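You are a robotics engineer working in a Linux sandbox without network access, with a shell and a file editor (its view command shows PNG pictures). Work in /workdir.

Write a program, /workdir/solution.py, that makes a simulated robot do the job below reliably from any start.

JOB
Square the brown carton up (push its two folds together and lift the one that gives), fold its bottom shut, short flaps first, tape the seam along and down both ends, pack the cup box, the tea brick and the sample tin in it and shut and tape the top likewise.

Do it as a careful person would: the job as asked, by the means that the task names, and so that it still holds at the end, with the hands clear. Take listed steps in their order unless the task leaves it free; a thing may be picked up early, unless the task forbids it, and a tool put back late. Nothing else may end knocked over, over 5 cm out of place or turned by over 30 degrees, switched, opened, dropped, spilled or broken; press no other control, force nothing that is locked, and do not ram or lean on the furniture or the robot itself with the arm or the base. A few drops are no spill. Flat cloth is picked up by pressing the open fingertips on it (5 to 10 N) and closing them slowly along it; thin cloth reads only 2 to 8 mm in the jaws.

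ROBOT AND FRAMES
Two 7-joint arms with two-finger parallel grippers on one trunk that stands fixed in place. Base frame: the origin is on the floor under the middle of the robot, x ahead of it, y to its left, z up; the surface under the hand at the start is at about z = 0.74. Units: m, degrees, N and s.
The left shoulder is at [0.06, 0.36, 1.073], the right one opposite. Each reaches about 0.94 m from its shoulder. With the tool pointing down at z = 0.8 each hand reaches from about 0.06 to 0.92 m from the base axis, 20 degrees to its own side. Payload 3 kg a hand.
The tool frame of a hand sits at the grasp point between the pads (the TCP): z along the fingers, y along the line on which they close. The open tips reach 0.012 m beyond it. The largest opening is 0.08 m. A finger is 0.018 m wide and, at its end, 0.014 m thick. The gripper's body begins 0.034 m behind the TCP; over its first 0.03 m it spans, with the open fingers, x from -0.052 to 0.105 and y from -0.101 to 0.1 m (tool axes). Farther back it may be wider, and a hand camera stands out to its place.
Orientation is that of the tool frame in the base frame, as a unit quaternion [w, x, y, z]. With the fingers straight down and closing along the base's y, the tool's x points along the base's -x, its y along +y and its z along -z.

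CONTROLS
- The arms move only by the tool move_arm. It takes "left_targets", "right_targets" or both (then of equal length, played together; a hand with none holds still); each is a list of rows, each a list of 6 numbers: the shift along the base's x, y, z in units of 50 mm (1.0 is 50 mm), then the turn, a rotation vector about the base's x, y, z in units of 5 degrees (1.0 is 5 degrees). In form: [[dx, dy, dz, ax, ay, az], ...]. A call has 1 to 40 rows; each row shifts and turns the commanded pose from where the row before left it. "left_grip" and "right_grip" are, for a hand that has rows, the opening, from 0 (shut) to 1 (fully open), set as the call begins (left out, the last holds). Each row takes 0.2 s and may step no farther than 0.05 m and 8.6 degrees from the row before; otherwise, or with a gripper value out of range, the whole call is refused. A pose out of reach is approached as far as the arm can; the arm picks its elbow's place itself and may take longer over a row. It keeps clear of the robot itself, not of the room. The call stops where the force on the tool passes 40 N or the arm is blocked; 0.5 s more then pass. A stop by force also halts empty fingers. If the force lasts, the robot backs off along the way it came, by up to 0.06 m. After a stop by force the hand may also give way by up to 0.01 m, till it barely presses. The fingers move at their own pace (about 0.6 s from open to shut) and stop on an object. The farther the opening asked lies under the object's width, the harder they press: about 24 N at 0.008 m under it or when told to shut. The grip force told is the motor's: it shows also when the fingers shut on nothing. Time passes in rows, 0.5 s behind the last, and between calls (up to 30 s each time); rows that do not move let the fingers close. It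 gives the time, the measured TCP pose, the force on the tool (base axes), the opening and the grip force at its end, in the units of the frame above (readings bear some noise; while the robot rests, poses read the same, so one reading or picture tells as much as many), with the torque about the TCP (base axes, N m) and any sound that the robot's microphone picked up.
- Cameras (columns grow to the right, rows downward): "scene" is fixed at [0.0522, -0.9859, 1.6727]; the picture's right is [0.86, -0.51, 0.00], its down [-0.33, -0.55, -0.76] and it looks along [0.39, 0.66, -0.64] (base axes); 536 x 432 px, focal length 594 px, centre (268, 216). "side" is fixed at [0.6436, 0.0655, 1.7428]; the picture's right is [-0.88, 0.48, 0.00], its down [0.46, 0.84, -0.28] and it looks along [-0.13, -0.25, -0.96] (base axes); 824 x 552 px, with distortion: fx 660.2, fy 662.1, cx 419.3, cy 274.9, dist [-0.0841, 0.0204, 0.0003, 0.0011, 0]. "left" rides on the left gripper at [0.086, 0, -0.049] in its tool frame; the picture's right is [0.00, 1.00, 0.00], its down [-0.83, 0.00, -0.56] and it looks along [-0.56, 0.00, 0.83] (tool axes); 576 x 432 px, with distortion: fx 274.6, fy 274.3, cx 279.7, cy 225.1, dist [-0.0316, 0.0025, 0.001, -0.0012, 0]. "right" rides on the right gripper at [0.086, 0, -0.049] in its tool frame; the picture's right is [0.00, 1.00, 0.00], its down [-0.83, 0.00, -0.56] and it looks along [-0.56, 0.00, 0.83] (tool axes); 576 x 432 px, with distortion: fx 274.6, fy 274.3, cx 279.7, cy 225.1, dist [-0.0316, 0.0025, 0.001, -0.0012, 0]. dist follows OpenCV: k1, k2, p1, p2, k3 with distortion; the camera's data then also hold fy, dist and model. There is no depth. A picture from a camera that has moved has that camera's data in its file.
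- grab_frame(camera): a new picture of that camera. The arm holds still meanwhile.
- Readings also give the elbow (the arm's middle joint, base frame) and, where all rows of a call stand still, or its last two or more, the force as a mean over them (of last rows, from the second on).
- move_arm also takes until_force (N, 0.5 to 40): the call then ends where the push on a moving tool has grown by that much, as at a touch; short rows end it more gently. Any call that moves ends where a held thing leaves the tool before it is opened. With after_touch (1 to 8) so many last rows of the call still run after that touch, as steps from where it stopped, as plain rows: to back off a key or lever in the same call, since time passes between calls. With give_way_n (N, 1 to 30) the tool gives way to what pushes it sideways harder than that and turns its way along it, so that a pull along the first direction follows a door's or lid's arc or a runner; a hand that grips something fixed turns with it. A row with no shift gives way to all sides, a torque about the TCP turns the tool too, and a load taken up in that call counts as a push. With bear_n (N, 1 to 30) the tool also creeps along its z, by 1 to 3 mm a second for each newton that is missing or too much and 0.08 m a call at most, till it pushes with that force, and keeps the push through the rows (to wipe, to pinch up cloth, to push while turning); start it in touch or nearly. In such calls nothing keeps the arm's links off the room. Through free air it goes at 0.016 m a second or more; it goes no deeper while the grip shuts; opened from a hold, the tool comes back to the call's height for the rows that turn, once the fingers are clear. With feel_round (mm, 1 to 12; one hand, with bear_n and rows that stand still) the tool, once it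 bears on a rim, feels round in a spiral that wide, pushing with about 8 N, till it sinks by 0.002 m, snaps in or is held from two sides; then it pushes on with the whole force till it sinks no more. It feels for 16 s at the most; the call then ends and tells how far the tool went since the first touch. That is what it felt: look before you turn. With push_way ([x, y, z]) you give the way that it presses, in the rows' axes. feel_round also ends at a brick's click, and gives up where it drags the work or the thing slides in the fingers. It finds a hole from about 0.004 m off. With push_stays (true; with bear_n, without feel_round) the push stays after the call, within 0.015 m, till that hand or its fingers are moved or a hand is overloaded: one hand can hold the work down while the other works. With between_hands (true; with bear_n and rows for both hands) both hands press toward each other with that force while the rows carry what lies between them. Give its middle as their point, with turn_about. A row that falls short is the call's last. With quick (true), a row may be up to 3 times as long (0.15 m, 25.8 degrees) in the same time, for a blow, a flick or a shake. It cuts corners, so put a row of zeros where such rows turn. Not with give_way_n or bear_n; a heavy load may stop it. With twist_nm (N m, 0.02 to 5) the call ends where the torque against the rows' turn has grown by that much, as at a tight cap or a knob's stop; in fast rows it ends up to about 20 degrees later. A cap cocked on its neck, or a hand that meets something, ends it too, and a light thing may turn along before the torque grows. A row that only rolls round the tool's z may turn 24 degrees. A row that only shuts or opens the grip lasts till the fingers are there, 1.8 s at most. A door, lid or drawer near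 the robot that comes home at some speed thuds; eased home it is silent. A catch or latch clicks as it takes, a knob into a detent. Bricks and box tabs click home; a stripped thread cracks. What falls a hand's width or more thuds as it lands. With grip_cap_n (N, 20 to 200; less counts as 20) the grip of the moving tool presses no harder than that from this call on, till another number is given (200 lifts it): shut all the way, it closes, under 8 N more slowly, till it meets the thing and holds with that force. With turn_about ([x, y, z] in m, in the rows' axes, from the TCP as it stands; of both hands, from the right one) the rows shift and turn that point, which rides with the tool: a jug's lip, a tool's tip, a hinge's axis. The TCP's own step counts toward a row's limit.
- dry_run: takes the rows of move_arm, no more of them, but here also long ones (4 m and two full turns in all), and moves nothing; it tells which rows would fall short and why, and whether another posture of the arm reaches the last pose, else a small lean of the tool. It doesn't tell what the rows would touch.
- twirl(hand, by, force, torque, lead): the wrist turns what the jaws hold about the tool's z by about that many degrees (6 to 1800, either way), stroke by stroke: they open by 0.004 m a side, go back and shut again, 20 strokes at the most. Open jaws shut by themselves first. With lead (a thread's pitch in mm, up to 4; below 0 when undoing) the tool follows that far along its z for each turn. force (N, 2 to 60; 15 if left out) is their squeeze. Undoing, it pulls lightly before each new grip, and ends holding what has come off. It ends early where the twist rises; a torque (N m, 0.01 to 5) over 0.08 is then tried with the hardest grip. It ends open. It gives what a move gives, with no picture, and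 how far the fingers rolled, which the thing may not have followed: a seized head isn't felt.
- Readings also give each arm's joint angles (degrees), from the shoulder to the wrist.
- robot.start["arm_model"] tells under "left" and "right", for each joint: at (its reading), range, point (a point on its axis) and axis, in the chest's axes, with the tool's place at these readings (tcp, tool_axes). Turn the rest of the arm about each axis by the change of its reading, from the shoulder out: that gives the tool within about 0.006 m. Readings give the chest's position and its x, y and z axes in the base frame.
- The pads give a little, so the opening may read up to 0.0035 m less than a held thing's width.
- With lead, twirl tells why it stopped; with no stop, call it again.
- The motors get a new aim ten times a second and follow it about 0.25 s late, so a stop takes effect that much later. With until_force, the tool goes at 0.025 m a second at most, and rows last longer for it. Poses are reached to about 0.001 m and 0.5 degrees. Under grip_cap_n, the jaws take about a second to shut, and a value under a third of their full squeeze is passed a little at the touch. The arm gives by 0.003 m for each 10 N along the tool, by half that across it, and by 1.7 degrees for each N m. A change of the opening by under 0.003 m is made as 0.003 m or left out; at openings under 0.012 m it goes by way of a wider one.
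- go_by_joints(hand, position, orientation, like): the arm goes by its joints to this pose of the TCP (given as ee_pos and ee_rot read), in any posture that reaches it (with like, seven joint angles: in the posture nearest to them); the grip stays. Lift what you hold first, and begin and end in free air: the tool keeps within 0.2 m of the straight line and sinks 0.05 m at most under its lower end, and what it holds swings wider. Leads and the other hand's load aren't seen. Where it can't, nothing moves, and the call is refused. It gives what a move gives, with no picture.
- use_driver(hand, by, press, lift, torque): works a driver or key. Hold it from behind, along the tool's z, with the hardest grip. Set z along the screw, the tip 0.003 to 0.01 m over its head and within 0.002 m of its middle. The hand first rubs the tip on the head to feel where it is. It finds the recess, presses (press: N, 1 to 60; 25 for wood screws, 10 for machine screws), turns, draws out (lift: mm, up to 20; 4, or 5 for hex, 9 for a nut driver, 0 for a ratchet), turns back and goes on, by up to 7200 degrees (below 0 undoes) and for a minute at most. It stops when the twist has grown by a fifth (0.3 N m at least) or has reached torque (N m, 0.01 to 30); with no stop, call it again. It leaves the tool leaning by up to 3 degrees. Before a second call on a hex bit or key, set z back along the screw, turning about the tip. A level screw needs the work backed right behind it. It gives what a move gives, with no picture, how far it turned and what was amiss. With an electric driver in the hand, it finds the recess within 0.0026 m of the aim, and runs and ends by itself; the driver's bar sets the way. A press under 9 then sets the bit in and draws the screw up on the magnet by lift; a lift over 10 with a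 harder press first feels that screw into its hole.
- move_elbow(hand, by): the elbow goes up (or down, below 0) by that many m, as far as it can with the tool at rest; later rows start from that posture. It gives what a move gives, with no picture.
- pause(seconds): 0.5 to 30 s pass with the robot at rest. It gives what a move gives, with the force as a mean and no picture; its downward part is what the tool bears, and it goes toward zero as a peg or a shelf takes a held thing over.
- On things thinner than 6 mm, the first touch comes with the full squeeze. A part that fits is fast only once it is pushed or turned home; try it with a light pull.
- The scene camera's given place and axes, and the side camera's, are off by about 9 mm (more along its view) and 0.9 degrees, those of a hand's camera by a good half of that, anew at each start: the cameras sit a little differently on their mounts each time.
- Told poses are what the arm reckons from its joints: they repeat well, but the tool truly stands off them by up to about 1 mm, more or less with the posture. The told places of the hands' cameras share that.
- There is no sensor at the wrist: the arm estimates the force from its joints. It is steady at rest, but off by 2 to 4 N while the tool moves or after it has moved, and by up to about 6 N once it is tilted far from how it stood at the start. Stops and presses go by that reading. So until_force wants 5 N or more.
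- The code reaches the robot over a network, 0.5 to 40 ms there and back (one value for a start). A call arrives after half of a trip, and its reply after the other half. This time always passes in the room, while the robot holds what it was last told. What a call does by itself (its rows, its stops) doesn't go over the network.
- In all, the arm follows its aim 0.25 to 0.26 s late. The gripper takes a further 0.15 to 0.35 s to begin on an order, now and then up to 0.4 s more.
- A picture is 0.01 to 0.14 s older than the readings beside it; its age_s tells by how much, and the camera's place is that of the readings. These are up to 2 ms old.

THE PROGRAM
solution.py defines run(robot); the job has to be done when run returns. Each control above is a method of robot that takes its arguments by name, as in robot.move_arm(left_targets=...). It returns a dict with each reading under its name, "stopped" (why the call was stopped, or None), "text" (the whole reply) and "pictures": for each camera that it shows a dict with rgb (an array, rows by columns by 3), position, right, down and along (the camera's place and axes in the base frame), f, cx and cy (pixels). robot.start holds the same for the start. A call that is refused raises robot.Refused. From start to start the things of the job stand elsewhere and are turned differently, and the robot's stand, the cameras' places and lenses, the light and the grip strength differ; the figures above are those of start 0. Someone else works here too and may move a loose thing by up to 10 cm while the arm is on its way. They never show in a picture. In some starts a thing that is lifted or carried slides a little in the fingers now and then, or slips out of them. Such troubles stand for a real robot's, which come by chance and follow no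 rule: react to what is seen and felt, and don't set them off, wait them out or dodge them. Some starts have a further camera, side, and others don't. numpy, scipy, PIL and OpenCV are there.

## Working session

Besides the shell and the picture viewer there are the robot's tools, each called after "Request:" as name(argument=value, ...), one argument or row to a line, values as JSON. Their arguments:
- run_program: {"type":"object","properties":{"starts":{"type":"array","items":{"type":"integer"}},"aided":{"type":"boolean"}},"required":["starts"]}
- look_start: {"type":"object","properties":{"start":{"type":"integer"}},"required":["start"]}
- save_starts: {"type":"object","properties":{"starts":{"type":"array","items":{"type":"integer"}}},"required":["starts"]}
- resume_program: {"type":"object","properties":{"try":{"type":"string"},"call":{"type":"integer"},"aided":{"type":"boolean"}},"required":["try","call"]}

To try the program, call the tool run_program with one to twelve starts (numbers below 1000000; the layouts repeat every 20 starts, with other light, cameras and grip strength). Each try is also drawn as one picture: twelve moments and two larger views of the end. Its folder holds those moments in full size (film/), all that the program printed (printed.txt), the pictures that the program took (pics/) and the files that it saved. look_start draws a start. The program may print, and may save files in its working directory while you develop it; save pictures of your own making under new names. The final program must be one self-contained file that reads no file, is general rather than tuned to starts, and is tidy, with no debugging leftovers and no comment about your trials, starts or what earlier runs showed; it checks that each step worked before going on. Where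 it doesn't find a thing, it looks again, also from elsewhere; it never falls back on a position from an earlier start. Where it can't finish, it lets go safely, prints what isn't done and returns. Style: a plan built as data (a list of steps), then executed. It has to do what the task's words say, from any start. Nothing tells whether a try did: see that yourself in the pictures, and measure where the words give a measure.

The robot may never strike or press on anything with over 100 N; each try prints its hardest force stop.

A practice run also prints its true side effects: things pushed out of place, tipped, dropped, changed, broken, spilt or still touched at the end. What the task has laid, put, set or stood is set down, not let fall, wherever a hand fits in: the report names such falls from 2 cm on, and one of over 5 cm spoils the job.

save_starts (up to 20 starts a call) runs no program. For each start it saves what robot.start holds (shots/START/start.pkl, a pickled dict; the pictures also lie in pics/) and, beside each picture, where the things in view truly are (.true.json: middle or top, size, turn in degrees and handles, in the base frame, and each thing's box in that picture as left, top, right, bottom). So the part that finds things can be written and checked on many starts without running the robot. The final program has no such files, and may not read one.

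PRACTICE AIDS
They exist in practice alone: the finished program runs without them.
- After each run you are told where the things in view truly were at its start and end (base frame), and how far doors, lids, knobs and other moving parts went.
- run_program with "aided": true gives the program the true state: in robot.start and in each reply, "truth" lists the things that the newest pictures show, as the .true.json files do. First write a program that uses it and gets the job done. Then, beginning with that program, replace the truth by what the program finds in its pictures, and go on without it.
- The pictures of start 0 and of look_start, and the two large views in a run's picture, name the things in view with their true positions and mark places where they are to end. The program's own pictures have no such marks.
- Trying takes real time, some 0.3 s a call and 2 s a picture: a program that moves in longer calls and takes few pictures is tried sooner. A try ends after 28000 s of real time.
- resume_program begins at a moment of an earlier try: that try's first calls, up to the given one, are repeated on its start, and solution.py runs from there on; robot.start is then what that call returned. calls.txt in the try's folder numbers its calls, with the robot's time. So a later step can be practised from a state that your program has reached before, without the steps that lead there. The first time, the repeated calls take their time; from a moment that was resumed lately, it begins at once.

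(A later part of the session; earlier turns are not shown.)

```bash
cd /workdir; ls; ls dev tmp
```

```text
__pycache__
dev
mk.sh
pics
runs
shots
solution.py
start0
tile.py
tmp
dev:
base.py
cam.py
col.py
e1.py
e10.py
e11.py
e12.py
e13.py
e14.py
e15.py
e16.py
e2.py
e3.py
e4.py
e5.py
e6.py
e7.py
e8.py
e9.py
kin.py
lay.py
prim.py

tmp:
a.png
b.png
k1.py
k2.py
last.sh
sheet.py
sheet0.png
sheet1.png
sheet2.png
sheet3.png
t.png
```

```bash
cd /workdir; cat dev/base.py; cat dev/prim.py
```

```text
import numpy as np, cv2, json, time, os
from scipy.spatial.transform import Rotation as Rot
np.set_printoptions(precision=4, suppress=True, linewidth=200)
A=lambda *a: np.array(a,float)
X,Y,Z=np.eye(3); T=0.74
sin=lambda d: np.sin(np.radians(d)); cos=lambda d: np.cos(np.radians(d))
def unit(v):
    v=np.asarray(v,float); return v/np.linalg.norm(v)
def q2R(q): return Rot.from_quat([q[1],q[2],q[3],q[0]]).as_matrix()
def R2q(R):
    q=Rot.from_matrix(R).as_quat(); return [float(q[3]),float(q[0]),float(q[1]),float(q[2])]
def rot(axis,deg): return Rot.from_rotvec(unit(axis)*np.radians(deg)).as_matrix()
def Rz(d): return rot([0,0,1],d)
DOWN=np.diag([-1.,1,-1])
HANDS=('left','right')
def frame(z,x=None,y=None):
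    z=unit(z)
    if x is not None:
        x=unit(np.asarray(x,float)-z*np.dot(x,z)); y=np.cross(z,x)
    else:
        y=unit(np.asarray(y,float)-z*np.dot(y,z)); x=np.cross(y,z)
    return np.column_stack([x,y,z])
class Bot:
    def __init__(s,robot):
        s.r=robot; s.last=robot.start; s.n=0; s.truth={}; s.upd(robot.start); s.cmd={}; s.sync()
    def sync(s,hands=HANDS):
        for h in hands: s.cmd[h]=(s.pos(h),s.R(h))
    def upd(s,o):
        s.last=o
        for t in o.get('truth') or []:
            s.truth[t['name']]=t
        return o
    def pos(s,h): return np.array(s.last[h+'_ee_pos'],float)
    def R(s,h): return q2R(s.last[h+'_ee_rot'])
    def F(s,h): return np.array(s.last[h+'_wrist_force'],float)
    def q(s,h): return np.array(s.last[h+'_joint angles'],float)
    def move(s,left=None,right=None,lg=None,rg=None,step=0.04,ang=7.,**kw):
        ways={h:list(w) for h,w in (('left',left),('right',right)) if w is not None}
        rows={h:[] for h in ways}
        for k in range(max(len(w) for w in ways.values())):
            seg={}
            for h,w in ways.items():
                p,R=s.cmd[h]; p2,R2=w[min(k,len(w)-1)]
                p2=p if p2 is None else np.asarray(p2,float); R2=R if R2 is None else R2
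                seg[h]=(p2-p,np.degrees(Rot.from_matrix(R2@R.T).as_rotvec())); s.cmd[h]=(p2,R2)
            n=max(1,int(np.ceil(max(max(np.linalg.norm(d)/step,np.linalg.norm(w)/ang) for d,w in seg.values())-1e-6)))
            for h,(d,w) in seg.items(): rows[h]+=[list(map(float,np.r_[d/n/0.05,w/n/5]))]*n
        n=len(next(iter(rows.values())))
        for i in range(0,n,40):
            a={h+'_targets':v[i:i+40] for h,v in rows.items()}
            if lg is not None: a['left_grip']=lg
            if rg is not None: a['right_grip']=rg
            o=s.upd(s.r.move_arm(**a,**kw))
            if o['stopped']:
                if 'as was asked' not in o['stopped']: print('  STOP',o['stopped'][:140])
                s.sync(ways); break
        if 'bear_n' in kw or 'give_way_n' in kw: s.sync(ways)
        for h in ways:
            e=np.linalg.norm(s.pos(h)-s.cmd[h][0]); a=np.degrees(Rot.from_matrix(s.R(h)@s.cmd[h][1].T).magnitude())
            if e>0.008 or a>4:
                print('  OFF',h,'%.3f %.0f'%(e,a),np.round(s.q(h)))
                if np.linalg.norm(s.F(h))<12: s.sync([h])
        return o
    def go(s,h,p=None,R=None,g=None,**kw):
        return s.move(**{h:[(p,R)],h[0]+'g':g},**kw)
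    def by(s,h,d,**kw): return s.go(h,s.cmd[h][0]+d,**kw)
    def wait(s,t): return s.upd(s.r.pause(seconds=t))
    def snap(s,cam,name=None):
        o=s.r.grab_frame(camera=cam)
        for t in o.get('truth') or []: s.truth[t['name']]=t
        pic=o['pictures'][cam]
        if name: cv2.imwrite(name+'.png',pic['rgb'][:,:,::-1])
        return pic
    def show(s,tag='',hands=HANDS,q=False):
        print(f"{tag}",*[f"{h[0]}:{np.round(s.pos(h),3)} F{np.round(s.F(h)).astype(int)}"+(f" q{np.round(s.q(h)).astype(int)}" if q else '') for h in hands],ang(s))
CAMP=A(0.086,0,-0.049); CAMR=np.column_stack([A(0,1,0),A(-0.826,0,-0.5636),A(-0.5636,0,0.826)])
def cam_pose(c,target,down_hint):
    """tool pose that puts the hand camera at c looking at target"""
    al=unit(np.asarray(target)-c); dn=unit(np.asarray(down_hint,float)-al*np.dot(down_hint,al)); rt=np.cross(dn,al)
    R=np.column_stack([rt,dn,al])@CAMR.T
    R=Rot.from_matrix(R).as_matrix()
    return c-R@CAMP,R
def ang(b,o=None,gun=False):
    T={t['name']:t for t in (o or b.last).get('truth') or []}
    s=' '.join(''.join(w[0] for w in k.split()[2:])+'=%g'%t['now'] for k,t in sorted(T.items()) if 'now' in t and 'carton' in k and (abs(t['now'])>0.9) and 'back wall' not in k and 'left wall' not in k)
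    c=T.get('brown carton')
    if c: s+=f" | c{c['centre']} y{c['yaw']} t{c['tilt']}"
    for k,t in T.items():
        if 'tape' in k and 'gun' not in k: s+=' | '+str({a:v for a,v in t.items() if a not in('box',)})
        if 'gun' in k and gun: s+=f" | g{t['centre']} y{t['yaw']} t{t['tilt']}"
    return s
def boxpose(b):
    g=lambda n:A(*b.truth['brown carton'+n]['centre'])
    b.snap('side'); b.snap('scene')
    c=(g(' left wall')+g(' right wall'))/2; u=g(' right wall')-g(' left wall'); u[2]=0
    return c,unit(u)
def short_flaps(b,zp):
    c,u=boxpose(b); C=A(c[0],c[1],zp)
    if u[1]>0: u=-u
    def pose(sg,a,h,de):
        n=u*sg; R=frame(-(n*cos(de)+Z*sin(de)),x=n)
        return C+n*(0.102-a)+Z*h,R
    def both(*w,**kw): return b.move(left=[pose(-1,*k) for k in w],right=[pose(1,*k) for k in w],**kw)
    both((-0.04,0.13,35),lg=0.4,rg=0.4); both((-0.03,0.055,35))
    both((-0.01,0.055,35),(0.005,0.052,35),(0.018,0.042,35),(0.022,0.03,35),step=0.008); b.show('s1')
    both((0.02,0.018,40),step=0.008); b.show('s2')
    both((0.016,0.006,48),(0.009,-0.004,61),step=0.004); b.show('s3')
    b.wait(12); both((0.01,0.04,50)); b.show('s4'); both((-0.03,0.15,60))
def yaw(b,c2,deg):
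    c,u=boxpose(b)
    if u[1]>0: u=-u
    w=np.cross(Z,u); R=frame(-Z,x=u); p=c-w*0.072; p[2]=0.975
    b.go('left',A(0.45,0.3,1.1),frame(-Z,x=Y))
    b.go('right',p+Z*0.08,R,g=0.4); b.go('right',p); b.go('right',g=0); b.wait(0.5)
    yaw=deg-np.degrees(np.arctan2(u[1],u[0])); c2=A(*c2,c[2])
    way=[(c+(c2-c)*t+Rz(yaw*t)@(p-c)+Z*0.002,Rz(yaw*t)@R) for t in np.linspace(0,1,13)]
    b.move(right=way)
    b.by('right',-Z*0.002); b.go('right',g=0.4); b.wait(0.5); b.by('right',Z*0.06); b.go('right',A(0.5,-0.2,1.1),frame(-Z,x=-Y))
def long_flaps(b,zp):
    c,u=boxpose(b)
    if u[0]<0: u=-u
    w=np.cross(Z,u); C=A(c[0],c[1],zp)
    def pose(sg,a,h,de):
        n=w*sg; R=frame(-(n*cos(de)+Z*sin(de)),x=n)
        return C+n*(0.072-a)+Z*h,R
    def both(a,h,de,**kw): return b.move(left=[pose(1,a,h,de)],right=[pose(-1,a,h,de)],**kw)
    both(-0.05,0.12,45,lg=0.4,rg=0.4); both(-0.03,0.05,45); b.snap('side')
    for f in (12,20,30,45,60,75,85,90):
        r=0.045; off=0.017
        if both(r*sin(f)-off*cos(f),r*cos(f)+off*sin(f),45,step=0.008)['stopped']: break
        b.show('%d'%f)
    b.wait(10); b.snap('side','a0'); b.snap('scene','a1')
    both(0.02,0.07,45,step=0.01); b.show('off')
    b.move(left=[(A(0.47,0.22,1.1),DOWN)],right=[(A(0.47,-0.3,1.1),DOWN)]); b.snap('side','a2')
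GRIP=A(-0.187,0.034,0)
def gun(o,psi,yaw=0):
    R=Rz(yaw)@rot(Y,psi)@rot(X,90)
    return o+R@GRIP,R@DOWN
def take_gun(b):
    b.go('right',A(0.45,-0.33,1.0),DOWN); b.snap('right'); b.snap('side')
    g=b.truth['red tape gun']; Rg=Rz(g['yaw']); O=A(*g['centre'])-Rg@A(-0.1415,0.0505,0)
    p=O+Rg@GRIP
    b.go('right',p+Z*0.1,Rg@DOWN,g=0.6); b.go('right',p)
    b.go('right',g=0.0,grip_cap_n=200); b.wait(1)
    b.go('right',p+Z*0.06,step=0.02); b.go('right',p+Z*0.3)
```

```bash
cd /workdir; for f in e6 e7 e8 e13 e15 e16; do echo "#### $f"; cat dev/$f.py; done
```

```text
#### e6
def run(robot):
    b=Bot(robot)
    c=b.truth['brown carton']; C=A(*c['centre']); yw=np.radians(c['yaw']); u=A(np.cos(yw),np.sin(yw),0); z=A(0,0,1); v=np.cross(z,u)
    T=0.74; C[2]=T
    P=lambda a,h,s=0: C+u*a+z*h+v*s
    def pr(t):
        print(t,*[f"{h[0]} u{np.dot(b.pos(h)-C,u):.4f} z{b.pos(h)[2]-T:.4f} Fu{np.dot(b.F(h),u):.1f} Fz{b.F(h)[2]:.1f}" for h in('left','right')],ang(b))
    lean=lambda a: frame(-z*np.cos(np.radians(a))+u*np.sin(np.radians(a)),x=u)
    RL=frame(-z+u*0.105,x=-u); RR=lean(0)
    b.move(left=[(P(-0.118,0.12),RL)],right=[(P(0.265,0.12),RR)],lg=0.6,rg=0.6)
    b.snap('side')
    b.go('left',P(-0.112,0.018)); b.go('right',P(0.258,0.02))
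    b.go('left',P(-0.112,0.0),until_force=6,step=0.002)
    o=b.go('right',P(0.22,0.02),until_force=8,step=0.003)
    def step(du,dz,dl=0,n=1,da=0,**kw):
        w=list(-v*da/5/n)
        o=b.upd(robot.move_arm(right_targets=[list((u*du+z*dz)/0.05/n)+w]*n,left_targets=[list((u*dl)/0.05/n)+[0,0,0]]*n,**kw)); pr('%.1f %.1f'%(du*1e3,dz*1e3)); return o
    step(-0.012,0,0.012,3)
    th0=2; a0_=0
    tip=lambda al: lean(al)@A(-0.009,0,0.004)
    for th,rel,al in [(8,0.0,0),(15,0.005,0),(25,0.004,0),(35,0.002,10),(45,0.001,25),(55,0,35),(62,0,40),(68,0,40)]:
        a,a0=np.radians(th),np.radians(th0); th0=th
        d=tip(a0_)-tip(al)
        o=step(0.14*(np.cos(a)-np.cos(a0))+rel+d@u,0.14*(np.sin(a)-np.sin(a0))-(0.008 if th==25 else 0)+d[2],-rel,3,da=al-a0_); a0_=al
        if o['stopped']: break
    b.snap('left','l1'); b.snap('scene','s1'); b.show()
#### e7
def run(robot):
    b=Bot(robot); b.snap('side')
    C=A(0.501,0.008,0.74); yw=np.radians(-93); u=A(np.cos(yw),np.sin(yw),0); z=A(0,0,1); v=np.cross(z,u); T=0.74
    P=lambda a,h,s=0: C+u*a+z*h+v*s
    def pr(t):
        print(t,*[f"{h[0]} u{np.dot(b.pos(h)-C,u):.4f} z{b.pos(h)[2]-T:.4f} Fu{np.dot(b.F(h),u):.1f} Fz{b.F(h)[2]:.1f}" for h in('left','right')],ang(b),b.last['stopped'])
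    def step(du,dz,dl=None,n=3,**kw):
        if dl is not None: kw['left_targets']=[list((u*dl)/0.05/n)+[0,0,0]]*n
        o=b.upd(robot.move_arm(right_targets=[list((u*du+z*dz)/0.05/n)+[0,0,0]]*n,**kw)); pr('%.1f %.1f'%(du*1e3,dz*1e3)); return o
    step(0,0,-0.008)
    step(-0.012,0.003,-0.008)
    step(-0.012,0.000,-0.008)
    step(-0.012,0.000,-0.008)
    step(-0.012,0.000,-0.008)
    b.snap('scene','s1')
    step(0,0,-0.03)
    b.go('left',b.pos('left')+A(0,0.08,0.2))
    b.snap('side')
    for i in range(9):
        step(-0.012,0,n=4,bear_n=15,push_way=[0,0,-1])
    b.snap('scene','s2')
    for i in range(5):
        step(0.015,0.008)
    b.go('right',b.pos('right')+A(0,-0.02,0.05)); pr('end')
    b.snap('scene','s3')
#### e8
def run(robot):
    b=Bot(robot)
    yw=-93; u=A(cos(yw),sin(yw),0); v=np.cross(Z,u)
    C=A(0.499,-0.0155,0.8135)
    d=unit(Z*cos(12)-v*sin(12)); lam=45
    def pose(sg,gap,a=0,c=C):
        n=u*sg; R=frame(-(n*sin(lam)+d*cos(lam)),x=n); Q=rot(-u,a)
        return c+Q@(n*(0.1035+0.014+gap)+Z*0.04-v*0.015),Q@R
    up=lambda pr,h:(pr[0]+Z*h,pr[1])
    b.move(left=[up(pose(-1,0.03,30),0.12)],right=[up(pose(1,0.03,30),0.12)],lg=0.5,rg=0.5); b.show("up",q=True)
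    b.move(left=[pose(-1,0.02)],right=[pose(1,0.02)]); b.snap('side','a0'); b.show('pre',q=True)
    b.move(left=[pose(-1,-0.004)],right=[pose(1,-0.004)],step=0.005); b.show('clamp')
    cen=lambda a,m: A(C[0]-0.03*a/90,C[1],T+0.1255*sin(a)+0.0735*cos(a)+m)
    b.move(left=[pose(-1,-0.004,a,cen(a,0.012)) for a in range(0,91,6)],right=[pose(1,-0.004,a,cen(a,0.012)) for a in range(0,91,6)]); b.show('rolled',q=True)
    b.snap('scene','a1')
    b.move(left=[pose(-1,-0.004,90,cen(90,-0.001))],right=[pose(1,-0.004,90,cen(90,-0.001))],step=0.004); b.show('down')
    b.move(left=[pose(-1,0.03,90,cen(90,0))],right=[pose(1,0.03,90,cen(90,0))],step=0.01); b.show('free')
    b.move(left=[(A(0.47,0.22,1.1),DOWN)],right=[(A(0.47,-0.25,1.1),DOWN)])
    b.snap('side','a2'); b.snap('scene','a3'); b.show('end')
    for k,t in b.truth.items():
        if 'carton' in k: print(k[13:],{a:v for a,v in t.items() if a in('centre','pivot','top')})
#### e13
def run(robot):
    b=Bot(robot); c,u=boxpose(b); top=0.924; yw=np.degrees(np.arctan2(u[1],u[0]))
    P=lambda a,h: A(c[0],c[1],top)+u*a+Z*h

    b.go('left',P(-0.075,0.08),Rz(yw)@DOWN,g=0.6); b.go('left',P(-0.075,0.009),step=0.01); b.show('held')
    b.go('right',*gun(P(0.14,0.08),60,yw)); b.show('g',q=True)
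    b.go('right',*gun(P(0.14,0.08),120,yw)); b.go('right',*gun(P(0.13,-0.05),120,yw)); b.show('g',q=True)
    b.go('right',*gun(P(0.114,-0.05),120,yw),step=0.003); b.show('press'); b.snap('side','a0'); b.snap('scene','a1')
    for a,h,psi in ((0.112,-0.05,120),(0.112,-0.03,120),(0.112,-0.01,120),(0.112,0.0,120),(0.110,0.007,110),(0.102,0.010,100),(0.08,0.010,90),(0.06,0.010,90)):
        b.go('right',*gun(P(a,h),psi,yw),step=0.005); b.show('%.3f %.3f'%(a,h),hands=['right'])
    b.snap('side','a2'); b.snap('scene','a3')
    b.go('left',P(-0.075,0.08)); b.go('left',*cam_pose(P(0.0,0.12)+Y*0.2,P(0.06,0),-Z),g=1); b.snap('left','a4'); b.show('left gone')
    b.go('right',*gun(P(0.02,0.010),60,yw),step=0.005); b.go('right',*gun(P(-0.06,0.010),45,yw),step=0.005); b.snap('left','a5'); b.show('x')
    print([k for k in b.truth if 'carton' not in k])
#### e15
def run(robot):
    b=Bot(robot); c=A(0.5015,-0.003,0); yw=1.1; u=A(cos(yw),sin(yw),0); top=0.924
    P=lambda a,h: A(c[0],c[1],top)+u*a+Z*h
    b.cmd['right']=gun(P(-0.06,0.010),45,yw)
    b.go('left',b.pos('left')+A(0,0.05,0.1))
    b.go('left',P(0.08,0.1)+Y*0.1,DOWN); b.go('left',P(0.08,0.1)+Y*0.1,frame(-Z,x=Y)); b.go('left',P(0.07,0.1),frame(-Z-Y*0.6,x=Y),g=0.3); b.go('left',P(0.07,0.009),step=0.01); b.snap('side'); b.show('held')
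    for a,h,psi in ((-0.08,0.010,35),(-0.10,0.010,25),(-0.107,0.008,25),(-0.112,0.001,25),(-0.112,-0.02,25),(-0.112,-0.05,25)):
        b.go('right',*gun(P(a,h),psi,yw),step=0.005); b.show('%.3f %.3f'%(a,h),hands=['right'])
    b.snap('scene','a1')
    for psi in (35,45,55,65):
        o=b.go('right',*gun(P(-0.113,-0.05),psi,yw),step=0.005,ang=2); b.show('psi %d'%psi,hands=['right']); print(b.last['right_grip_width'],[(k,o[k]) for k in o if k not in robot.start])
        b.snap('scene','b%d'%psi)
    b.go('right',*gun(P(-0.14,-0.05),60,yw),step=0.005); b.show('away'); b.snap('scene','c0')
    b.go('right',*gun(P(-0.14,0.05),60,yw),step=0.01); b.show('away'); b.snap('scene','c1')
    b.go('right',*gun(P(-0.14,0.15)-Y*0.1,60,yw)); b.go('left',P(0.07,0.1)); b.go('left',P(-0.1,0.15)+Y*0.15,frame(-Z,x=Y)); b.go('left',*cam_pose(P(-0.22,0.10)+Y*0.12,P(-0.1,-0.02),-Z),g=1); b.snap('left','d0')
#### e16
def run(robot):
    b=Bot(robot)
    c=b.truth['brown carton']; C=A(*c['centre']); yw=c['yaw']; u=A(cos(yw),sin(yw),0); C[2]=T
    b.go('right',A(0.5,-0.3,1.0),DOWN); b.snap('side'); b.snap('right')
    R=frame(-Z,x=u); p=C+u*0.1
    b.go('right',p+Z*0.06,R,g=1); b.go('right',p+Z*0.028); b.go('right',p+Z*0.01,until_force=6,step=0.002); b.show('touch',hands=['right'])
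    b.by('right',-Z*0.002); b.show('press',hands=['right'])
    b.by('right',A(-0.03,-0.03,0),step=0.01); b.show('drag',hands=['right'])
    b.go('right',None,Rz(15)@R,ang=3); b.show('twist15',hands=['right'])
    b.go('right',None,R,ang=3); b.show('back',hands=['right'])
    b.by('right',-Z*0.004); b.show('press',hands=['right'])
    b.go('right',None,Rz(15)@R,ang=3); b.show('twist15',hands=['right'])
    b.go('right',None,R,ang=3); b.show('back',hands=['right'])
    b.by('right',Z*0.05)
    c=b.truth['brown carton']; C=A(*c['centre']); yw=c['yaw']; u=A(cos(yw),sin(yw),0); C[2]=T
    pl=C-u*0.07; pr=C+u*0.2; RL=frame(-Z,x=-u); RR=frame(-Z,x=u)
    b.go('right',pr+Z*0.06,RR); b.go('left',pl+Z*0.2,RL,g=1); b.move(left=[(pl+Z*0.028,RL)],right=[(pr+Z*0.028,RR)])
    b.go('left',pl,until_force=6,step=0.002); b.go('right',pr,until_force=6,step=0.002); b.show('touch')
    pl=b.cmd['left'][0]-Z*0.002; pr=b.cmd['right'][0]-Z*0.002; m=(pl+pr)/2
    for a0,a1 in((0,0),(0,20),(20,-15)):
        b.move(left=[(m+Rz(a)@(pl-m),Rz(a)@RL) for a in np.linspace(a0,a1,8)],right=[(m+Rz(a)@(pr-m),Rz(a)@RR) for a in np.linspace(a0,a1,8)]); b.show('two %d'%a1)
    b.move(left=[(b.pos('left')+Z*0.05,None)],right=[(b.pos('right')+Z*0.05,None)]); b.show('up')
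```

```bash
cd /workdir; for f in kin col cam lay; do echo "#### $f"; cat dev/$f.py; done; cat tmp/k2.py; cat tile.py; python3 dev/lay.py
```

```text
#### kin
import numpy as np, pickle
from scipy.spatial.transform import Rotation as Rot
_s=pickle.load(open('/workdir/shots/15/start.pkl','rb'))
class Arm:
    def __init__(s,m,chest=np.array([0,0,1.073])):
        s.at=np.radians(m['at']); s.lim=np.radians(m['range']); s.pt=np.array(m['point'])+chest
        s.ax=np.array(m['axis']); s.ax/=np.linalg.norm(s.ax,axis=1)[:,None]
        s.tcp=np.array(m['tcp'])+chest; s.R0=Rot.from_matrix(np.array(m['tool_axes']).T).as_matrix()
        s.K=[np.array([[0,-a[2],a[1]],[a[2],0,-a[0]],[-a[1],a[0],0]]) for a in s.ax]
    def fk(s,q):
        R=np.eye(3); t=np.zeros(3); P=np.zeros((7,3)); W=np.zeros((7,3))
        for i in range(7):
            P[i]=R@s.pt[i]+t; W[i]=R@s.ax[i]; d=q[i]-s.at[i]; K=s.K[i]
            Ri=np.eye(3)+np.sin(d)*K+(1-np.cos(d))*K@K
            t=t+R@(s.pt[i]-Ri@s.pt[i]); R=R@Ri
        return R@s.tcp+t,R@s.R0,P,W
    def ik(s,p,R,q,it=60,centre=0.3):
        q=q.copy(); mid=s.lim.mean(1); half=(s.lim[:,1]-s.lim[:,0])/2
        for k in range(it):
            pp,RR,P,W=s.fk(q)
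            e=np.r_[p-pp,0.3*Rot.from_matrix(R@RR.T).as_rotvec()]
            J=np.vstack([np.cross(W,pp-P).T,0.3*W.T])
            Ji=J.T@np.linalg.inv(J@J.T+1e-4*np.eye(6)); x=(q-mid)/half
            n=(np.eye(7)-Ji@J)@(-centre*x**3*0.3) if k<it-8 else 0
            dq=Ji@e+n; m=np.abs(dq).max()
            if m>0.3: dq*=0.3/m
            q=np.clip(q+dq,s.lim[:,0],s.lim[:,1])
            if m<1e-4: break
        return q,np.linalg.norm(e)
    def margin(s,q): return np.degrees(np.minimum(q-s.lim[:,0],s.lim[:,1]-q))
    def path(s,way,q=None):
        q=s.at.copy() if q is None else q; p,R,_,_=s.fk(q); out=[]
        for p2,R2 in way:
            w=Rot.from_matrix(R2@R.T).as_rotvec(); n=int(max(np.linalg.norm(p2-p)/0.04,np.linalg.norm(w)/0.15))+1; worst=0; mm=999
            for i in range(1,n+1):
                q,e=s.ik(p+(p2-p)*i/n,Rot.from_rotvec(w*i/n).as_matrix()@R,q,it=20); worst=max(worst,e); mm=min(mm,s.margin(q).min())
            out.append((q.copy(),worst,mm)); p,R=p2,R2
        return out
ARM={h:Arm(_s['arm_model'][h]) for h in('left','right')}
def report(h,way,q=None,names=None):
    o=ARM[h].path(way,q)
    for i,(q,e,m) in enumerate(o):
        P=ARM[h].fk(q)[2]
        print(h[0],names[i] if names else i,'q',np.round(np.degrees(q)).astype(int),'err %.3f marg %.0f'%(e,m),'elb',np.round(P[3],2),'wr',np.round(P[5],2))
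    return q
#### col
def boxpts(x0,x1,y0,y1,z0,z1,d=0.012):
    g=[np.linspace(a,b,int(abs(b-a)/d)+2) for a,b in((x0,x1),(y0,y1),(z0,z1))]
    P=np.stack(np.meshgrid(*g,indexing='ij'),-1); m=np.ones(P.shape[:3],bool); m[1:-1,1:-1,1:-1]=False
    return P[m]
BODY=np.vstack([boxpts(-.022,.022,-.101,.101,-.06,-.037),boxpts(-.03,.03,-.101,.101,-.1,-.06),boxpts(-.052,-.02,-.017,.017,-.078,-.047),
    boxpts(.068,.105,-.017,.017,-.068,-.034),boxpts(.03,.07,-.008,.008,-.095,-.06),
    np.array([[.046*np.cos(a),.046*np.sin(a),z] for a in np.arange(0,6.28,.3) for z in(-.105,-.12,-.14,-.16)])])
def fingerpts(w):
    return np.vstack([boxpts(-.009,.009,s*w/2,s*(w/2+.014),-.012,.012,.007) for s in(1,-1)]+[boxpts(-.0105,.0105,s*w/2,s*(w/2+.026),-.037,-.022,.007) for s in(1,-1)])
def spheres(h,q):
    p,R,P,W=ARM[h].fk(q); z=R[:,2]; S=[]
    for t in(.17,.21,.25): S.append((*(p-z*t),.052))
    S.append((*P[5],.06))
    e=P[5]-W[4]*0.384*np.sign(np.dot(W[4],P[5]-P[3]))
    side=W[5]*(1 if h=='right' else -1)
    for t in np.linspace(0,1,7): S.append((*(P[5]+(e-P[5])*t),.06))
    S.append((*P[3],.07))
    for t in np.linspace(0,1,4): S.append((*(P[0]+(P[2]-P[0])*t),.07))
    return np.array(S)
def sdbox(P,c,R,half):
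    d=np.abs((P-c)@R)-half
    return np.linalg.norm(np.maximum(d,0),axis=1)+np.minimum(d.max(1),0)
def leaf(P,x0):
    d=(x0-P[:,0])*sin(55)+(P[:,2]-T)*cos(55)
    return np.maximum(d,P[:,2]-T-0.265)
def armarm(ql,qr):
    o=[]
    for h,q in(('left',ql),('right',qr)):
        p,R,_,_=ARM[h].fk(q); B=BODY[::3]@R.T+p
        o.append(np.vstack([np.c_[B,np.zeros(len(B))],spheres(h,q)]))
    a,b=o
    return (np.linalg.norm(a[:,None,:3]-b[None,:,:3],axis=2)-a[:,None,3]-b[None,:,3]).min()
def solve(h,p,R,q=None):
    """elbow-up ik reached from above"""
    arm=ARM[h]
    if q is not None: return arm.ik(p,R,q,it=25)
    best=None; sg=1 if h=='right' else -1; az=np.degrees(np.arctan2(sg*p[1]+0.36,p[0]-0.06))
    for q7 in(-150,-45,60):
        for q5 in(-50,50):
            q,e=arm.ik(p,R,np.radians([az,10,0,115,q5,55,q7]),it=60)
            sc=e*1000-min(arm.margin(q).min(),30)+0.1*abs(np.degrees(q[2]))+0.1*abs(np.degrees(q[4]))
            if best is None or sc<best[0]: best=(sc,q,e)
    return best[1],best[2]
#### cam
import numpy as np, cv2, json
def load(p):
    c=json.load(open(p[:-4]+'.json')); c={k:(np.array(v) if isinstance(v,list) else v) for k,v in c.items()}
    c['rgb']=cv2.imread(p)[:,:,::-1]; return c
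def project(c,P):
    P=np.asarray(P,float)-c['position']; Z=P@c['along']; x=P@c['right']/Z; y=P@c['down']/Z
    if 'dist' in c:
        k1,k2,p1,p2,k3=c['dist']; r2=x*x+y*y; g=1+k1*r2+k2*r2**2+k3*r2**3
        x,y=x*g+2*p1*x*y+p2*(r2+2*x*x),y*g+p1*(r2+2*y*y)+2*p2*x*y
    return np.stack([c['f']*x+c['cx'],c.get('fy',c['f'])*y+c['cy']],-1)
def ortho(c,x0,x1,y0,y1,z,res):
    xs=np.arange(x0,x1,res); ys=np.arange(y1,y0,-res)
    X,Y=np.meshgrid(xs,ys); uv=project(c,np.stack([X,Y,X*0+z],-1)).astype(np.float32)
    return cv2.remap(np.ascontiguousarray(c['rgb']),uv[...,0],uv[...,1],cv2.INTER_CUBIC)
#### lay
import json,glob,sys
def things(s):
    T={}
    for f in sorted(glob.glob(f'/workdir/shots/{s}/pics/*.true.json')):
        for t in json.load(open(f))['things']: T[t['name']]=t
    return T
if __name__=='__main__':
    for s in range(20):
        T=things(s)
        def f(n):
            t=T.get(n)
            return '%5.2f,%5.2f,%4d'%(t['centre'][0],t['centre'][1],t['yaw']) if t else '       -        '
        print('%2d'%s,*['%s %s'%(k,f(n)) for k,n in (('C','brown carton'),('G','red tape gun'),('cup','cup box'),('br','tea brick'),('tin','sample tin'))])
for f in('base','kin','col'): exec(open(f'/workdir/dev/{f}.py').read())
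import itertools
def ev(h,C,lam,a0,rho,half,con,H0,H1,lx):
    n=Y*(1 if h=='left' else -1); d=Z*cos(a0)-X*sin(a0)
    zt=-(n*sin(lam)+d*cos(lam)); R=frame(zt,x=n); R=rot(zt,rho*(1 if h=='left' else -1))@R
    q=None; out=[]
    for a in range(0,91,15):
        Q=rot(Y,a); c=A(C[0],C[1],T+H1*sin(a)+H0*cos(a)); p=c+Q@(n*(half+0.014)+con); RR=Q@R
        q,e=solve(h,p,RR,q); B=BODY@RR.T+p; S=spheres(h,q)
        out.append((e,ARM[h].margin(q).min(),np.degrees(q[5]),min(B[:,2].min(),(S[:,2]-S[:,3]).min())-T,min(leaf(B,lx).min(),(leaf(S,lx)-S[:,3]).min()),sdbox(B,c,Q,A(H1,half,H0)).min(),abs(np.degrees(q[4]))))
    o=np.array(out); return np.r_[o[:,0].max(),o[:,1:6].min(0),o[:,6].max()]
for lam,a0,rho in itertools.product((45,60),(15,35),(0,45,90,135,180,-45,-90,-135)):
    r=np.array([ev(h,C,lam,a0,rho,0.1035,A(-0.03,0,0.04),0.0735,0.1255,C[0]+0.2) for h,C in(('left',A(0.45,-0.15)),('left',A(0.47,0)),('left',A(0.47,0.15)))])
    if r[:,0].max()<0.003: print(lam,a0,rho,'marg',r[:,1].round(),'q6',r[:,2].round(),'q5',r[:,6].round(),'floor %.3f leaf %.3f box %.3f'%tuple(r[:,3:6].min(0)))
import sys,cv2,numpy as np,os,glob
# tile.py run cols scale names...
d=sys.argv[1]
if not os.path.isdir(d): d=sorted(glob.glob('/workdir/runs/'+('*' if d=='-' else d+'*')))[-1]
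cols=int(sys.argv[2]); sc=float(sys.argv[3]); ims=[]
names=[]
for n in sys.argv[4:]:
    names+=sorted(glob.glob(f'{d}/{n}.png'))
for n in names:
    im=cv2.imread(n); im=cv2.resize(im,(int(576*sc),int(432*sc)),interpolation=cv2.INTER_CUBIC if sc>1 else cv2.INTER_AREA)
    if os.environ.get("FLIP"): im=im[::-1,::-1].copy()
    cv2.putText(im,os.path.basename(n)[:-4],(3,16),0,0.55,(0,255,255),2); ims.append(im)
while len(ims)%cols: ims.append(ims[0]*0)
cv2.imwrite('/workdir/tmp/t.png',np.vstack([np.hstack(ims[i:i+cols]) for i in range(0,len(ims),cols)])); print(d,len(names))
 0 C  0.51,-0.23,-171 G        -         cup  0.47, 0.12,-135 br  0.64, 0.08,  57 tin  0.52,-0.01, -36
 1 C  0.55,-0.03,-115 G        -         cup  0.46, 0.29,   7 br  0.61, 0.25, 105 tin  0.50, 0.17,  63
 2 C  0.55,-0.23,-164 G        -         cup  0.61,-0.03,-166 br  0.46,-0.02, -98 tin  0.47, 0.10,  72
 3 C  0.54, 0.00,-110 G        -         cup  0.38, 0.19,  69 br  0.49, 0.20, -63 tin  0.64, 0.20,  50
 4 C  0.44,-0.17, -62 G  0.52,-0.53,  16 cup  0.35, 0.09,-161 br  0.48, 0.02,  61 tin  0.59, 0.13,  29
 5 C  0.43, 0.02, -72 G        -         cup  0.40, 0.33,-169 br  0.50, 0.20,-138 tin  0.64, 0.14, -63
 6 C  0.39,-0.20, -69 G        -         cup  0.39, 0.14, -85 br  0.48, 0.03, 131 tin  0.58, 0.17,-101
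 7 C  0.55,-0.13, -88 G  0.55,-0.47,   6 cup  0.45, 0.04, 121 br  0.56, 0.07, -93 tin  0.65, 0.03, -83
 8 C  0.48, 0.08, -83 G        -         cup  0.35, 0.26,  41 br  0.47, 0.27, 115 tin  0.66, 0.28, -41
 9 C  0.49,-0.02, -83 G        -         cup  0.45, 0.17,-141 br  0.65, 0.20,  31 tin  0.76, 0.12, -88
10 C  0.52,-0.26, -91 G        -         cup  0.33, 0.01,  -3 br  0.51, 0.04, -78 tin  0.61,-0.07,  31
11 C  0.50,-0.21,-127 G  0.47,-0.58,  11 cup  0.35, 0.07,  87 br  0.50,-0.02, 109 tin  0.63,-0.02,  88
12 C  0.48,-0.12,  12 G  0.54,-0.42,  24 cup  0.40, 0.12,  77 br  0.49, 0.16, -94 tin  0.69, 0.11, -46
13 C  0.48,-0.24,-135 G        -         cup  0.35, 0.09,  20 br  0.53,-0.01,  78 tin  0.53, 0.10, 121
14 C  0.60,-0.07,-146 G        -         cup  0.43, 0.17,-105 br  0.55, 0.17, -93 tin  0.64, 0.28,   3
15 C  0.50, 0.00, -93 G        -         cup  0.57, 0.32,  -6 br  0.66, 0.19, 141 tin  0.44, 0.28, 162
16 C  0.52,-0.17, -98 G        -         cup  0.35, 0.09, -70 br  0.61, 0.02,  73 tin  0.45, 0.02, 172
17 C  0.52,-0.18, -64 G        -         cup  0.43, 0.08, 130 br  0.55, 0.02,-135 tin  0.58, 0.17, 173
18 C  0.47,-0.16,-106 G        -         cup  0.34, 0.02, -39 br  0.48, 0.14,  42 tin  0.62, 0.14,  28
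19 C  0.52,-0.06,-117 G        -         cup  0.41, 0.18, 170 br  0.33, 0.09,  -7 tin  0.33,-0.01, -34
```

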